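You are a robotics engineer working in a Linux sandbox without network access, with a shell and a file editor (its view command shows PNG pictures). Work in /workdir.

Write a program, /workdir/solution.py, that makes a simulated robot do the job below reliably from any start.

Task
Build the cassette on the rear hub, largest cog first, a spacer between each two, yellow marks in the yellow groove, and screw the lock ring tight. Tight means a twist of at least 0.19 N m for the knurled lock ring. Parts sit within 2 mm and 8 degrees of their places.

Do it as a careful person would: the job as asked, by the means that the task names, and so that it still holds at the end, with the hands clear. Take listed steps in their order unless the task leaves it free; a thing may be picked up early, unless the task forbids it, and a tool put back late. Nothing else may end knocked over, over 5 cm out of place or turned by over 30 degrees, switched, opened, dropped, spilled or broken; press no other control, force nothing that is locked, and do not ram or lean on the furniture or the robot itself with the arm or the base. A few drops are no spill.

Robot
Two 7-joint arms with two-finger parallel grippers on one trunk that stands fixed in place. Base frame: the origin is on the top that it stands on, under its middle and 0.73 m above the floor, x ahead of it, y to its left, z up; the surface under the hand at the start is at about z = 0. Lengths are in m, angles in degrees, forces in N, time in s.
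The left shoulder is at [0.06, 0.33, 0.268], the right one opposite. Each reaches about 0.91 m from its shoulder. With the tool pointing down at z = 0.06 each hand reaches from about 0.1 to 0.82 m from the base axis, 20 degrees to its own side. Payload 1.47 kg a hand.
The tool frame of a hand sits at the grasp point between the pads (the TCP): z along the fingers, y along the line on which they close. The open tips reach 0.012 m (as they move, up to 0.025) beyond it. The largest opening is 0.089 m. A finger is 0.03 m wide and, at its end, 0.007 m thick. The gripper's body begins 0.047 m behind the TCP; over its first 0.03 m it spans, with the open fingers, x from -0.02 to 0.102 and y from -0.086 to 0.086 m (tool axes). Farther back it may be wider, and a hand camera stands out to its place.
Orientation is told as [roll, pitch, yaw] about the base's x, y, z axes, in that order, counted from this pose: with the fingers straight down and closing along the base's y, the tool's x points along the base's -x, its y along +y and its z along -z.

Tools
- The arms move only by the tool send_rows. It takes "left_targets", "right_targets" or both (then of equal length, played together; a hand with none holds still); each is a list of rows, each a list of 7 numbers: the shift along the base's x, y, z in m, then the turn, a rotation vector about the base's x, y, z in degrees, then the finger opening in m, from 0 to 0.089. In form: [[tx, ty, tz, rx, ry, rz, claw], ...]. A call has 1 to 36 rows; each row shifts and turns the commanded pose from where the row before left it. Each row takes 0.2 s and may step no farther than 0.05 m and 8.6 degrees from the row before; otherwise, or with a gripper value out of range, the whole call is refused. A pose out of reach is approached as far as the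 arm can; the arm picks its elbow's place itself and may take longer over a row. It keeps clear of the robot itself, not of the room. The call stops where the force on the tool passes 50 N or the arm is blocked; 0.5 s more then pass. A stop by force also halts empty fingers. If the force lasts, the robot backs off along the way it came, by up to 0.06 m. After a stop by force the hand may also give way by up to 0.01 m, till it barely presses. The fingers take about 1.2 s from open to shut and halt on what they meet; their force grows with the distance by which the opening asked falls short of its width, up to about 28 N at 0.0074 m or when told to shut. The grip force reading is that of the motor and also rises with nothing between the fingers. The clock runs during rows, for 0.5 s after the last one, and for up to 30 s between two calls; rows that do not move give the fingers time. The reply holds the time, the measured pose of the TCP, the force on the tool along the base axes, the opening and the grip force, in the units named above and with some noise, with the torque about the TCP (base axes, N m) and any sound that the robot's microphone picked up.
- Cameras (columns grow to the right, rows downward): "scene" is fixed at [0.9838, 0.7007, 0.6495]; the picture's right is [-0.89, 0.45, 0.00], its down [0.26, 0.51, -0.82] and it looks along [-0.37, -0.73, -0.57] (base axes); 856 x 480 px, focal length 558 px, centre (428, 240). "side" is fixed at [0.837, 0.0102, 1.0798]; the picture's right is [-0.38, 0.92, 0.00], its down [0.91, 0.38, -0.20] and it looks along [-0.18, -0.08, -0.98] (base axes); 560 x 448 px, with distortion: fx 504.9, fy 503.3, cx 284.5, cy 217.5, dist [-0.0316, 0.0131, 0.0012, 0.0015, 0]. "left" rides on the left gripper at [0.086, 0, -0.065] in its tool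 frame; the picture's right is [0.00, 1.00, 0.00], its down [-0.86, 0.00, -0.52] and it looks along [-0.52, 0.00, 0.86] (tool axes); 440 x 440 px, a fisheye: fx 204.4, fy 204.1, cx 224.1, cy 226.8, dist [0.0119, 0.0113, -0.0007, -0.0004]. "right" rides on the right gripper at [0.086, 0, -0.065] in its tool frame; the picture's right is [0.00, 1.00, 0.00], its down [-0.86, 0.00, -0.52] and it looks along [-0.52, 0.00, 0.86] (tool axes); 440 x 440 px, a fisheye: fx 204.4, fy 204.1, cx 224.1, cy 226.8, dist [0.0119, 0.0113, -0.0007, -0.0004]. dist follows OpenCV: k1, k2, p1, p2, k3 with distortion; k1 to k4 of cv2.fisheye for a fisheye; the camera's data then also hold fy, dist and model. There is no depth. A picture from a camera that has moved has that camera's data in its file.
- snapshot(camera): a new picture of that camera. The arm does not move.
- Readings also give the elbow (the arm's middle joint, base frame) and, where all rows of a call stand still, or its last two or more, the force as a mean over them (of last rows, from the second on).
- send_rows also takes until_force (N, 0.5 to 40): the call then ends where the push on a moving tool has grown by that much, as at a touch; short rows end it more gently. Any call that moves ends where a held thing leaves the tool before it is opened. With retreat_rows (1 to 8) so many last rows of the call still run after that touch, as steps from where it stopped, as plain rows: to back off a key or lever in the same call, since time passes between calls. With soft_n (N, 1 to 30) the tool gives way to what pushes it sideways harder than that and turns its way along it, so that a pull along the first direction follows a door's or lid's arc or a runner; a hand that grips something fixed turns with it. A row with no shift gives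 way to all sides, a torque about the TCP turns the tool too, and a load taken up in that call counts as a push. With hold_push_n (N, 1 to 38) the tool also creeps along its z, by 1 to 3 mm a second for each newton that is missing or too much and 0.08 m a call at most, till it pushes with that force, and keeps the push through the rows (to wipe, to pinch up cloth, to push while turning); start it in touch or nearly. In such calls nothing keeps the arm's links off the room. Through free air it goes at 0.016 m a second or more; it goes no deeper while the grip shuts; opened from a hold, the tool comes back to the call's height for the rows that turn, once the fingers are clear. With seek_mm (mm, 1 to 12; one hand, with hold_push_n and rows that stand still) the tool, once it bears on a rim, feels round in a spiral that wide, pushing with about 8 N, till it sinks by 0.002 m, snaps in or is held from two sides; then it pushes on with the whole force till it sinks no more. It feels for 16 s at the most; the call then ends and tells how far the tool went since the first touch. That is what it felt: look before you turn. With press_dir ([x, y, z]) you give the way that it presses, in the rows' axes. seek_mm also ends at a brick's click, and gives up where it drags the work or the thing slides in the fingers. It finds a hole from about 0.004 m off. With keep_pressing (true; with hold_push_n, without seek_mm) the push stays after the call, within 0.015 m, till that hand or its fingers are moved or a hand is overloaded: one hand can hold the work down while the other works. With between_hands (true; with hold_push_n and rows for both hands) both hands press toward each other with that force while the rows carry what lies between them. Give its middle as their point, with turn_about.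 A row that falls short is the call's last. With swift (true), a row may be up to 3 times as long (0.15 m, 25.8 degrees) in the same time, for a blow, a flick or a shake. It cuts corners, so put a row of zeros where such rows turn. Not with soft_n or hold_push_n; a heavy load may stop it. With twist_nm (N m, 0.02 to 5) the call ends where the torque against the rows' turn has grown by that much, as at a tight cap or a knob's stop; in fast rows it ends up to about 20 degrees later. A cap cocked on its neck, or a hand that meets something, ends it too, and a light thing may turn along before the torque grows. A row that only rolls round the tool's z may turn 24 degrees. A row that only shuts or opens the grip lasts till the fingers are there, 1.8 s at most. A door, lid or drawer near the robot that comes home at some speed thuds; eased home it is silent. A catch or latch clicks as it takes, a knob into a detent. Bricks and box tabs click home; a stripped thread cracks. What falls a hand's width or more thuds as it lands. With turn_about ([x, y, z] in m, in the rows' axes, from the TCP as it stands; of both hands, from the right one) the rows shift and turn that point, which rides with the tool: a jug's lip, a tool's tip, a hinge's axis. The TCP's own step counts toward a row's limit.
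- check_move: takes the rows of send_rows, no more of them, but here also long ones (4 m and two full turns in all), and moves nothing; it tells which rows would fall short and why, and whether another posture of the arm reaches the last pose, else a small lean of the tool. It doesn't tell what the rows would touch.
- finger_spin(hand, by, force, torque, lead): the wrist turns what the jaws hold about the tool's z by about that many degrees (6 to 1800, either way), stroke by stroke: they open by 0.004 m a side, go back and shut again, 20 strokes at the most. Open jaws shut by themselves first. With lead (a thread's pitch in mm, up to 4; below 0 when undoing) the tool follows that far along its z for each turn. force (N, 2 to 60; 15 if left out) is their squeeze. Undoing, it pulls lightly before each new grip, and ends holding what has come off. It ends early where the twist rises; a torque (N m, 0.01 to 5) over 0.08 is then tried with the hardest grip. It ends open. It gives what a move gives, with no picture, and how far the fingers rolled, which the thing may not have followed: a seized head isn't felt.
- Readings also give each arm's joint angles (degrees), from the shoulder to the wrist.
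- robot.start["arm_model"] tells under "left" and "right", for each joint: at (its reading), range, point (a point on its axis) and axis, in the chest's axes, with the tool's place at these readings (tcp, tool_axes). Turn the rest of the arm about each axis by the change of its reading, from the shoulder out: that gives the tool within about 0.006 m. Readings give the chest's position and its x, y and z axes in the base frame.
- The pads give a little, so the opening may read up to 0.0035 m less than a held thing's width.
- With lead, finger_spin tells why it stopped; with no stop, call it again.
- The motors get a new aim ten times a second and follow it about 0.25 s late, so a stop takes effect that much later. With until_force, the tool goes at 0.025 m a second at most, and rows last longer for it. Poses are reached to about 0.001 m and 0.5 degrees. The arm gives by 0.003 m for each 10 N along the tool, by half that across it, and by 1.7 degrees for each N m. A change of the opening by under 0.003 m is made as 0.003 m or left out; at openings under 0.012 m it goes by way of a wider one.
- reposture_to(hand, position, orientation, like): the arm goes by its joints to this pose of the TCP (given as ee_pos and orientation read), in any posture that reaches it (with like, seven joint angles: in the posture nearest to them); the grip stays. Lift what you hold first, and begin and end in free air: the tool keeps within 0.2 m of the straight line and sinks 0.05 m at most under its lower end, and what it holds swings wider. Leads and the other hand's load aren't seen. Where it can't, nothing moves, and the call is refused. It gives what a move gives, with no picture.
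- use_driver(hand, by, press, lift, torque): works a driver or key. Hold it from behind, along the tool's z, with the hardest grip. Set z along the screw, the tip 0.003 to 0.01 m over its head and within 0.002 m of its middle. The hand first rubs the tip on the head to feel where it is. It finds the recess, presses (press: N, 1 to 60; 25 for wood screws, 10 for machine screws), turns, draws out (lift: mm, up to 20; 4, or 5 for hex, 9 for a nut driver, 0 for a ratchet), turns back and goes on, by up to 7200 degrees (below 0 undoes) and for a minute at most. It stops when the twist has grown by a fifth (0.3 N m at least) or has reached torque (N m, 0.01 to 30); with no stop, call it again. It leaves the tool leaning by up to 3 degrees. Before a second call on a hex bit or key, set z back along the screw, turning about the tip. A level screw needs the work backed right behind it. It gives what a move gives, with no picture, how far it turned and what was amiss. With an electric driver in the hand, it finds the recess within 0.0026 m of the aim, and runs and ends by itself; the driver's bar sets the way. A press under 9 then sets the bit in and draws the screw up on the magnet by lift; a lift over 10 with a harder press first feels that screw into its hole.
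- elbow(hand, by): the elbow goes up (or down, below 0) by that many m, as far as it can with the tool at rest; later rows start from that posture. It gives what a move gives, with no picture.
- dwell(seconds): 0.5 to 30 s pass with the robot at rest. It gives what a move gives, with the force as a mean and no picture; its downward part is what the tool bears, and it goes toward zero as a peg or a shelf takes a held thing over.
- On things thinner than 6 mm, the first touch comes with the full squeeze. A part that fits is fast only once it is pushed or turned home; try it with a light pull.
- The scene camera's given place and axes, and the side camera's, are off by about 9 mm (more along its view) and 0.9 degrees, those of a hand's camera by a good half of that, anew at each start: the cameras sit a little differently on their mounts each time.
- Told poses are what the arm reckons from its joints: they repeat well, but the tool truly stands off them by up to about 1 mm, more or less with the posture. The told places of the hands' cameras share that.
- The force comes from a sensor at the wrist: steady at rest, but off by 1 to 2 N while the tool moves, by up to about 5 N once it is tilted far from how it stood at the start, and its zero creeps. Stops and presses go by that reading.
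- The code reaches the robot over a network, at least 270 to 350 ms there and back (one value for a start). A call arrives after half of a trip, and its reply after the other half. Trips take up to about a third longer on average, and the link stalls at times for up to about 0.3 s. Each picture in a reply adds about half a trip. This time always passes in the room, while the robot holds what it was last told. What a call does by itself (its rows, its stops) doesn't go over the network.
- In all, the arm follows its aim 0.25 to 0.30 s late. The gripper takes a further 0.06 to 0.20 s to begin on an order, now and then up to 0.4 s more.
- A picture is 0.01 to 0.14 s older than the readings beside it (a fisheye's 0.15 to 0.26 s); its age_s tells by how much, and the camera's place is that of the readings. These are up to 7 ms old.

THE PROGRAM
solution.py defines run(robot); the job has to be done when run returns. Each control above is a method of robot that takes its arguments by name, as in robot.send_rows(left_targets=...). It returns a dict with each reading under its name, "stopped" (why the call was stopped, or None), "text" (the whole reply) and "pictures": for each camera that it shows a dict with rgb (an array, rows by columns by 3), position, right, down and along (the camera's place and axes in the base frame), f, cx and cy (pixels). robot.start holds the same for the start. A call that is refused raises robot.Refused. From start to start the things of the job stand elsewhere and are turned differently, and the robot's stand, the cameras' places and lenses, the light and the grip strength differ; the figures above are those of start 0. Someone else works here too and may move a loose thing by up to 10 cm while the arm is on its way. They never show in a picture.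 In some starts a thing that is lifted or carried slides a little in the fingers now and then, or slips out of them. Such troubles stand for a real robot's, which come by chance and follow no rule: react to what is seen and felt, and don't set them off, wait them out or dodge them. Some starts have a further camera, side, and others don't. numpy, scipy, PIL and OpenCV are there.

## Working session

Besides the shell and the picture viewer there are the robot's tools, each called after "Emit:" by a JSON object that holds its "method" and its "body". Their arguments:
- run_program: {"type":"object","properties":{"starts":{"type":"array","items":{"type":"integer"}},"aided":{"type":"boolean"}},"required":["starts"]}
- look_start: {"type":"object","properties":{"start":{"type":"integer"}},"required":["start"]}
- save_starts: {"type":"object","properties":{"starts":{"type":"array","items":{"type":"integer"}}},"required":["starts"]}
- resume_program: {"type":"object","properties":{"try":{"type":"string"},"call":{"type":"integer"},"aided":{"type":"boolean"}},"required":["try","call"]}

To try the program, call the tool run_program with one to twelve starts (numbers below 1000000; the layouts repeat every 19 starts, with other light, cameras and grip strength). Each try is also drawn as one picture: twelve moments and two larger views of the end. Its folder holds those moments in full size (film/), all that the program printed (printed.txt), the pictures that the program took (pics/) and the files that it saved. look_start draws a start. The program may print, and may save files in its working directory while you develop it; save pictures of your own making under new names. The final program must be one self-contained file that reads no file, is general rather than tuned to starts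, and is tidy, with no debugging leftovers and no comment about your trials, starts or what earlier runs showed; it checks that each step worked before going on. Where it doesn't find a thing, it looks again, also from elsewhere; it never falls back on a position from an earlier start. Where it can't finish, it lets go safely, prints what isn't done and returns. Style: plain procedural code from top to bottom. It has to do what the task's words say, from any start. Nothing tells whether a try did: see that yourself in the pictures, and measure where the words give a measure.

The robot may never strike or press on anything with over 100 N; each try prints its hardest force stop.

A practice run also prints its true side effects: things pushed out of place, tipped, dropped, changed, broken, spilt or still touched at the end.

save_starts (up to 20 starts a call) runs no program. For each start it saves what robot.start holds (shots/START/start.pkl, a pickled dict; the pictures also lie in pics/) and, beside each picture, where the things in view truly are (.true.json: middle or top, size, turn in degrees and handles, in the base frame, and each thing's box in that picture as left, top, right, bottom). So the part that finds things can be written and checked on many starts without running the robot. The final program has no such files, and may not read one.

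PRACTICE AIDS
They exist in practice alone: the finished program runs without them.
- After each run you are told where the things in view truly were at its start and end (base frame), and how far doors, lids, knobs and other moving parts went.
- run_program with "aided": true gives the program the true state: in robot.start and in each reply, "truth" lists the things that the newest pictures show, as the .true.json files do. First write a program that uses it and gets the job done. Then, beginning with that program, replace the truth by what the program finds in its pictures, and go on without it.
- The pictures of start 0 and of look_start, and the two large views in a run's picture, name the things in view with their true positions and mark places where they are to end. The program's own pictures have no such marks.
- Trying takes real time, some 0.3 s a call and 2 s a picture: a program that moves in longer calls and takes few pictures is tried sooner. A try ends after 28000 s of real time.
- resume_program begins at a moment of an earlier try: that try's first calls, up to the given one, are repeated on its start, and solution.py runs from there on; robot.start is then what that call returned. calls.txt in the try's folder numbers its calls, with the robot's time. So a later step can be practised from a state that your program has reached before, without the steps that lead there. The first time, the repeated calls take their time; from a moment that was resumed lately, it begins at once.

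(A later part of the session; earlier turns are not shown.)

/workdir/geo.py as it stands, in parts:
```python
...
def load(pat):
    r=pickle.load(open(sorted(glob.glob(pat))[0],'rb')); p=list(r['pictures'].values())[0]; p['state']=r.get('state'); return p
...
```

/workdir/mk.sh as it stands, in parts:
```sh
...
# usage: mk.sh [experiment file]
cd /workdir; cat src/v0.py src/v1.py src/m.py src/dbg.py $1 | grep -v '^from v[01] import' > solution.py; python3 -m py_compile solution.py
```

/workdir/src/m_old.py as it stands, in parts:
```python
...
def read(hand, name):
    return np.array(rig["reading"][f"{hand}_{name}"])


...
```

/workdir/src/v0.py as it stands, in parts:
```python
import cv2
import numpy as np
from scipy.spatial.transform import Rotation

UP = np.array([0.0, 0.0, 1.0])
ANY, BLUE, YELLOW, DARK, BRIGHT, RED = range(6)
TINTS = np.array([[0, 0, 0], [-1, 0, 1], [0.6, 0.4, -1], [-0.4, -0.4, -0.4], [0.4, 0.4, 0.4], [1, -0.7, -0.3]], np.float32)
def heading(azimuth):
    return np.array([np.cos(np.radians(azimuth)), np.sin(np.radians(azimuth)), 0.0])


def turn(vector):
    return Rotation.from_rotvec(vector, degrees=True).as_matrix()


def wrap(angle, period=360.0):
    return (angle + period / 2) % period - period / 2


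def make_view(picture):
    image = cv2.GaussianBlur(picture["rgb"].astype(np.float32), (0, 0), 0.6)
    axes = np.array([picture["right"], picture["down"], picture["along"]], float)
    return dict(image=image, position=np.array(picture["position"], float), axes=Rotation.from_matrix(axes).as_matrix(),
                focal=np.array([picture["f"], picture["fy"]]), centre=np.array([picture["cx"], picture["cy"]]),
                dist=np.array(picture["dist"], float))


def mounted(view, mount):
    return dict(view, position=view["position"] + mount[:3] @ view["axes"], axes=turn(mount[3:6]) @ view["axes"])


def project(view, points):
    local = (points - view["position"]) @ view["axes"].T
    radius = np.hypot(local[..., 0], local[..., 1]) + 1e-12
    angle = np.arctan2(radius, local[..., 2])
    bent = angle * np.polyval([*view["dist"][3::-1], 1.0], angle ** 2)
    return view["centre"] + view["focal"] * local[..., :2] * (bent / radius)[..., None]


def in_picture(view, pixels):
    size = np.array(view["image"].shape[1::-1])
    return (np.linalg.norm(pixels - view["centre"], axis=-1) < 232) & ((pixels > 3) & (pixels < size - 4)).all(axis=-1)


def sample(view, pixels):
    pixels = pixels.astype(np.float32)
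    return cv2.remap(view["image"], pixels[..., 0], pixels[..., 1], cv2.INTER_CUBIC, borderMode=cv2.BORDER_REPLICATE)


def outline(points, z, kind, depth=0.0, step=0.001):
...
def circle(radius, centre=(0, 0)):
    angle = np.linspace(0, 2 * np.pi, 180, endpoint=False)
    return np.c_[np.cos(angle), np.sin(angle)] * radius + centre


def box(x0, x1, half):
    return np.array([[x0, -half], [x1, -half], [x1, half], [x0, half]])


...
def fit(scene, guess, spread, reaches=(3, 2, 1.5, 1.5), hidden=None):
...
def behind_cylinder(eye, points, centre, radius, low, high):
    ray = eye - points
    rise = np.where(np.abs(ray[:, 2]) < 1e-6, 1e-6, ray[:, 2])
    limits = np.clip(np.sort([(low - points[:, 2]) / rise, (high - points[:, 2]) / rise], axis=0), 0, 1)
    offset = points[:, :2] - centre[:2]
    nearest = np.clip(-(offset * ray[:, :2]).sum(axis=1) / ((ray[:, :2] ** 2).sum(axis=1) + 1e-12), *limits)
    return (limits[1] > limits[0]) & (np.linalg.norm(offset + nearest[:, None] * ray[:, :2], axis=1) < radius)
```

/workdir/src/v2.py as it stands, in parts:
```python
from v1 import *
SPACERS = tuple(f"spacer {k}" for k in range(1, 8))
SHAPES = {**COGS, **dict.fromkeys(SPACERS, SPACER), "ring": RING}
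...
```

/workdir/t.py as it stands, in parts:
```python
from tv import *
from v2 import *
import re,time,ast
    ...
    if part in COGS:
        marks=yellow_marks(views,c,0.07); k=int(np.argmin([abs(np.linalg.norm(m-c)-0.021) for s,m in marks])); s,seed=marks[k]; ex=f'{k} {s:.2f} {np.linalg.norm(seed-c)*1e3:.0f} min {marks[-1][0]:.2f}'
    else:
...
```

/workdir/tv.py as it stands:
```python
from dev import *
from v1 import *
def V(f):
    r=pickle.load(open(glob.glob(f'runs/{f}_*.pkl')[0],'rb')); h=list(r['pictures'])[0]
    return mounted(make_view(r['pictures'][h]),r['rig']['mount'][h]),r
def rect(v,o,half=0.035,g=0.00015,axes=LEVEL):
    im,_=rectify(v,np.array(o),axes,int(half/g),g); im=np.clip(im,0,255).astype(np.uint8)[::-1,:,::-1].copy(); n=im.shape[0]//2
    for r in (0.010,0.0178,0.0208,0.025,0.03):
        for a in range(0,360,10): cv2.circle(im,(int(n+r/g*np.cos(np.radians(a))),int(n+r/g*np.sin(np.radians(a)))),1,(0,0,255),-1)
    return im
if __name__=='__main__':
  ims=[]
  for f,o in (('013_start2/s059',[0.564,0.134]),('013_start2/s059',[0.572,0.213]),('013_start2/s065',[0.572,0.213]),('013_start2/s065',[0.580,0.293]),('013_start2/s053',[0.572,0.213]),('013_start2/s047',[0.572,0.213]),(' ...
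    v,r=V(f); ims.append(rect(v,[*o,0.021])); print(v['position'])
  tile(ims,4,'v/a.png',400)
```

```bash
cd /workdir && mkdir -p old && mv src/m_old.py src/v1_old.py old/ && cp src/v0.py src/v1.py src/v2.py old/ && python3 - <<'E'
v0=open('src/v0.py').read()
v0=v0.replace("import numpy as np\nfrom scipy.spatial","import numpy as np\nfrom numpy.lib.stride_tricks import sliding_window_view\nfrom scipy.optimize import linear_sum_assignment\nfrom scipy.spatial")
open('src/v0.py','w').write(v0)
E
cat > src/v1.py <<'E'
from v0 import *
LEVEL = np.eye(3)
TOOTH = np.array([[0, 1.6], [0.07, 1.4], [0.2, -1.0], [0.3, -2.65], [0.4, -3.65], [0.5, -3.9]])


def azimuth(direction):
    return float(np.degrees(np.arctan2(direction[1], direction[0])))


def at_height(position, z):
    return np.r_[position[:2], z]


def tilt(axes):
    return float(np.degrees(np.arccos(min(1.0, abs(axes[2, 2])))))


def tip_radius(teeth):
    return 0.00635 / np.sin(np.pi / teeth) + 0.002


def cog_shape(teeth):
    tip = tip_radius(teeth)
    angle = np.arange(0, 360, 0.25)
    rays = np.c_[np.cos(np.radians(angle)), np.sin(np.radians(angle))]
    rim = tip - 0.002 + 0.001 * np.interp(np.abs(wrap(angle * teeth / 360, 1)), *TOOTH.T)
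    bore = np.where((np.abs(wrap(angle, 40)) < 7.5) | (np.abs(wrap(angle)) < 11.5), 0.0166, 0.0178)
    parts = [outline(rays * rim[:, None], 0.001, ANY, 0.002, 0.0012), outline((rays * bore[:, None])[::-1], 0.001, ANY, 0.002, 0.0008),
             outline(box(0.0165, min(0.027, tip - 0.0063), 0.0026), 0.001, YELLOW, 0, 0.0006)]
    hole = min(0.0059, (tip - 0.0322) / 2)
    if hole > 0.002:
        parts += [outline(circle(hole, heading(20 + 40 * k)[:2] * (tip - 0.0088 - hole))[::-1], 0.001, ANY, 0.002, 0.0015) for k in range(9)]
    return np.vstack(parts)


PLATE = outline(box(-0.065, 0.065, 0.065), 0.010, BLUE, 0, 0.005)
FLANGE = outline(circle(0.028), 0.0857, ANY, 0.002, 0.002)
HUB_END = np.vstack([outline(circle(0.00605), 0.1353, BRIGHT, 0, 0.001), outline(box(0.0088, 0.015, 0.00275), 0.1278, YELLOW, 0, 0.001)])
HUB = np.vstack([PLATE, FLANGE, HUB_END])
SPACER = np.vstack([outline(circle(0.0208), 0.0015, DARK, 0.003, 0.0015), outline(circle(0.0178)[::-1], 0.0015, DARK, 0.003, 0.0015)])
RING = np.vstack([outline(circle(0.0197), 0.004, RED, 0.008, 0.0015), outline(circle(0.0055)[::-1], 0.004, RED, 0, 0.0008)])
SLOTS = 0.052 * np.arange(-2, 3)
RACK = np.vstack([outline(box(x - 0.0055, x + 0.0055, 0.038), 0.02, YELLOW, 0.012, 0.003) for x in SLOTS])
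UPRIGHT = (28, 24, 21, 18, 16)
FLAT = (14, 13, 12)
COGS = {teeth: cog_shape(teeth) for teeth in UPRIGHT + FLAT}
SPACERS = tuple(f"spacer {k}" for k in range(1, 8))
SHAPES = {**COGS, **dict.fromkeys(SPACERS, SPACER), "lock ring": RING}
RADIUS = {part: float(np.linalg.norm(shape[:, :2], axis=1).max()) for part, shape in SHAPES.items()}
THICKNESS = {part: 2 * float(shape[0, 2]) for part, shape in SHAPES.items()}


def rectify(view, origin, axes, half, grain):
    ticks = np.arange(-half, half + 1) * grain
    pixels = project(view, origin + ticks[None, :, None] * axes[:, 0] + ticks[:, None, None] * axes[:, 1])
    return sample(view, pixels), in_picture(view, pixels)


def edge_field(image, seen, kind):
    dx, dy = (cv2.Sobel(image, cv2.CV_32F, *order, scale=1 / 8) * seen[..., None] for order in ((1, 0), (0, 1)))
    if kind == ANY:
        field = np.dstack([(dx * dx - dy * dy).sum(axis=2), 2 * (dx * dy).sum(axis=2)]) / ((dx * dx + dy * dy).sum(axis=2, keepdims=True) + 12)
    else:
        field = -np.dstack([dx @ TINTS[kind], dy @ TINTS[kind]])
        field /= np.sqrt((field ** 2).sum(axis=2, keepdims=True) + 60)
    return cv2.GaussianBlur(field, (0, 0), 0.7)


def search(views, shape, origin, axes, reach, angles=(0,), grain=0.0007, count=1):
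    size, span = int(np.linalg.norm(shape[:, :2], axis=1).max() / grain) + 2, int(reach / grain)
    kinds = np.unique(shape[:, 7]).astype(int)
    patches = [rectify(view, origin + shape[:, 2].mean() * axes[:, 2], axes, size + span, grain) for view in views]
    field = np.mean([np.dstack([edge_field(*patch, kind) for kind in kinds]) for patch in patches], axis=0)
    windows = sliding_window_view(np.ascontiguousarray(field.transpose(2, 0, 1)), (2 * span + 1,) * 2, axis=(1, 2))
    layer = 2 * np.searchsorted(kinds, shape[:, 7])
    best, best_angle = np.full(windows.shape[3:], -1.0), np.zeros(windows.shape[3:])
    for angle in angles:
        spin = np.exp(1j * np.radians(angle))
        place, normal = shape[:, :2] @ [1, 1j] * spin / grain + size * (1 + 1j), shape[:, 3:5] @ [1, 1j] * spin
        normal = np.where(shape[:, 7] == ANY, normal ** 2, 2 * normal).astype(np.complex64)
        row, column = np.rint(place.imag).astype(int), np.rint(place.real).astype(int)
        scores = np.tensordot(normal.real, windows[layer, row, column], 1) + np.tensordot(normal.imag, windows[layer + 1, row, column], 1)
        scores /= np.abs(normal).sum()
        best_angle[scores > best] = angle
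        best = np.maximum(best, scores)
    found = []
    for _ in range(count):
        _, score, _, place = cv2.minMaxLoc(best)
        found.append((score, origin + axes[:, :2] @ (np.array(place) - span) * grain, axes @ turn(best_angle[place[::-1]] * UP)))
        cv2.circle(best, place, size, -1, -1)
    return found


def refine(views, shape, origin, axes, spread, reaches=(2.5, 1.5, 1.5), hidden=None):
    def scene(x):
        return [(view, shape, origin + axes @ x[:3], axes @ turn(x[3:])) for view in views]
    x, quality = fit(scene, np.zeros(6), spread, reaches, hidden)
    return (quality, *scene(x)[0][2:])


def best_of(found):
    return max(found, key=lambda item: item[0])


def match(views, part, origin, axes, reach, spin=15, depth=0.001, lean=1.0):
    if part not in COGS:
        spin = 0
    _, origin, axes = search(views, SHAPES[part], origin, axes, reach, np.arange(-spin, spin + 0.1, 1.5), max(0.0007, reach / 14))[0]
    return refine(views, SHAPES[part], origin, axes, [0.002, 0.002, depth, lean, lean, 3 if spin else 0.001])


def leanings(limit, step):
    return [turn(angle * heading(side)) for angle in np.arange(0, limit + 1, step)
            for side in np.linspace(0, 360, max(1, round(360 * np.sin(np.radians(angle)) / step)), endpoint=False)]


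def yellow_marks(views, centre, reach, count):
    grain, heights = 0.001, np.arange(0, 0.135, 0.003)
    half = int(reach / grain)
    layers = []
    for z in heights:
        spots = []
        for image, seen in (rectify(view, at_height(centre, z), LEVEL, half, grain) for view in views):
            tint = (image[..., :2].min(axis=2) - image[..., 2]) / (image[..., 0] + 30)
            spots.append(seen * (cv2.GaussianBlur(tint, (0, 0), 1.5) - cv2.GaussianBlur(tint, (0, 0), 5)))
        layers.append(np.min(spots, axis=0))
    layers = np.array(layers)
    best, marks = layers.max(axis=0), []
    for _ in range(count):
        column, row = cv2.minMaxLoc(best)[3]
        marks.append(at_height(centre + grain * np.array([column - half, row - half, 0]), heights[layers[:, row, column].argmax()]))
        cv2.circle(best, (column, row), 12, -1, -1)
    return marks


def round_spots(views, part, centre, reach, count):
    found = [item for z in np.arange(0.002, 0.145, 0.004) for item in search(views, SHAPES[part], at_height(centre, z), LEVEL, reach, grain=0.0012, count=count)]
    spots = []
    for _, origin, _ in sorted(found, key=lambda item: -item[0]):
        if all(np.linalg.norm((origin - spot)[:2]) > 0.015 for spot in spots):
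            spots.append(origin)
    return spots[:count]


def landmark(part):
    return np.array([min(0.0217, RADIUS[part] / 2 + 0.005) if part in COGS else 0, 0, 0])


def pose_around(views, part, seed):
    shape, grain, cog = SHAPES[part].copy(), max(0.0008, RADIUS[part] / 35), part in COGS
    shape[:, :3] -= landmark(part)
    spins, depths, reach = (range(0, 360, 3), (0,), 0.004) if cog else ((0,), (-0.008, -0.004, 0, 0.004, 0.008), 0.008)
    found = [search(views, shape, seed + depth * UP, axes, reach, spins, grain)[0] for axes in leanings(90 if cog else 60, 10) for depth in depths]
    fits = []
    for _, origin, axes in sorted(found, key=lambda item: -item[0])[:4]:
        _, origin, axes = best_of(search(views, shape, origin + depth * axes[:, 2], axes @ lean, 0.003, range(-4, 5, 2) if cog else (0,), grain)[0]
                                  for lean in leanings(8, 4) for depth in (-0.003, 0, 0.003))
        fits.append(refine(views, SHAPES[part], origin - axes @ landmark(part), axes, [0.002, 0.002, 0.003, 4, 4, 3 if cog else 0.001], (3, 2, 1.5, 1.5)))
    return best_of(fits)


def hub_hides(centre, loaded):
    def hidden(eye, points):
        offset = points[:, :2] - centre[:2]
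        near_side = ((eye - points)[:, :2] * offset).sum(axis=1) > 0.02 * np.linalg.norm(offset, axis=1)
        z = points[:, 2]
        return np.where(z > 0.132, near_side, behind_cylinder(eye, points, centre, 0.0075, 0.12, 0.136)
                        | (z < 0.1) & behind_cylinder(eye, points, centre, 0.021, 0.07, 0.13)
                        | (z < 0.05) & behind_cylinder(eye, points, centre, 0.031, 0.01, 0.09)
                        | (z < 0.09) & loaded & behind_cylinder(eye, points, centre, 0.06, 0.092, 0.1))
    return hidden


def fit_hub(views, centre, slack, loaded):
    _, centre, axes = search(views[:1], PLATE, centre, LEVEL, 0.04, range(0, 90, 3), 0.002)[0]
    groove = max((azimuth(axes[:, 0]) + quarter for quarter in (0, 90, 180, 270)),
                 key=lambda a: search(views[:1], HUB_END, centre, turn(a * UP), 0.015)[0][0])

    def scene(x):
        return [(mounted(view, x), HUB, np.r_[x[6:8], 0], turn(x[8] * UP)) for view in views]
    spread = np.r_[slack * np.array([0.005, 0.005, 0.01, 0.6, 0.6, 0.6]), 0.01, 0.01, 3]
    x, _ = fit(scene, np.r_[np.zeros(6), centre[:2], groove], spread, (20, 14, 8, 4, 2, 1.5, 1.5), hub_hides(centre, loaded))
    worst = min(refine([view], *rest, [0.0005, 0.0005, 1e-5, 0.001, 0.001, 0.1], (1.5,), hub_hides(centre, loaded))[0] for view, *rest in scene(x))
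    return worst, x[:6], np.r_[x[6:8], 0], float(wrap(x[8]))
E
rm src/v2.py; sed -i 's/^from v2 import \*//' t.py; python3 - <<'E'
s=open('/workdir/t.py').read()
s=s.replace("marks=yellow_marks(views,c,0.07); k=int(np.argmin([abs(np.linalg.norm(m-c)-0.021) for s,m in marks])); s,seed=marks[k]; ex=f'{k} {s:.2f} {np.linalg.norm(seed-c)*1e3:.0f} min {marks[-1][0]:.2f}'",
"marks=yellow_marks(views,c+[0.02,0.01,0],0.08,8); k=int(np.argmin([abs(np.linalg.norm(m-c)-landmark(part)[0]) for m in marks])); seed=marks[k]; print(d[9:],p,part,k,round(np.linalg.norm(seed-c)*1e3),end=' | '); continue")
open('/workdir/t.py','w').write(s)
E
python3 t.py c; cat > tmp.py <<'E'
from tv import *
np.set_printoptions(precision=2,suppress=True,linewidth=200)
def raw(f):
    r=pickle.load(open(glob.glob(f'runs/{f}_*.pkl')[0],'rb')); return make_view(list(r['pictures'].values())[0])
for d in sorted(glob.glob('runs/016_*'))+sorted(glob.glob('runs/017_*')):
    d=d[5:]; first=1; n=2 if '016' in d else 3
    sv=raw(f'{d}/s001'); views=[raw(f'{d}/s{k:03d}') for k in range(n,n+4)]
    s,c,_=search([sv],PLATE,np.array([0.55,0.05,0]),LEVEL,0.3,range(0,90,6),0.003)[0]
    w,m,c,g=fit_hub(views+[sv],c,1,False); print(d[2:],round(s,2),round(w,2),end=' | ')
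E
echo; python3 tmp.py
```

```text
0 21 12 0 18 | 0 33 28 0 20 | 0 35 24 0 17 | 10 19 21 0 24 | 10 23 24 0 23 | 11 21 24 1 19 | 11 31 14 2 21 | 12 21 28 1 24 | 12 25 21 0 23 | 12 37 12 3 16 | 13 21 16 0 20 | 15 19 16 0 24 | 15 23 28 4 57 | 16 21 24 6 25 | 16 26 16 0 22 | 16 35 12 0 14 | 16 40 12 0 36 | 16 44 16 1 23 | 2 19 16 1 21 | 2 21 12 0 81 | 2 25 24 2 21 | 2 27 14 1 20 | 2 35 24 2 23 | 2 37 14 2 19 | 3 19 16 0 23 | 3 24 21 0 21 | 3 26 14 3 20 | 5 20 18 1 23 | 5 26 21 5 26 | 6 19 21 0 20 | 6 21 12 1 20 | 6 25 18 0 22 | 6 37 28 1 20 | 6 39 24 1 18 | 7 19 24 0 17 | 7 23 28 0 17 | 7 36 12 0 38 | 
6_start10 0.77 0.78 | 6_start24 0.81 0.86 | 6_start26 0.81 0.05 | 6_start5 0.82 0.04 | 6_start7 0.77 0.03 | 6_start9 0.82 0.84 | 7_start0 0.81 0.71 | 7_start10 0.76 0.78 | 7_start11 0.84 0.4 | 7_start12 0.8 0.61 | 7_start13 0.81 0.66 | 7_start15 0.79 0.81 | 7_start16 0.8 0.64 | 7_start2 0.81 0.52 | 7_start3 0.82 0.66 | 7_start5 0.82 0.85 | 7_start6 0.81 0.66 | 7_start7 0.77 0.45 | 
```

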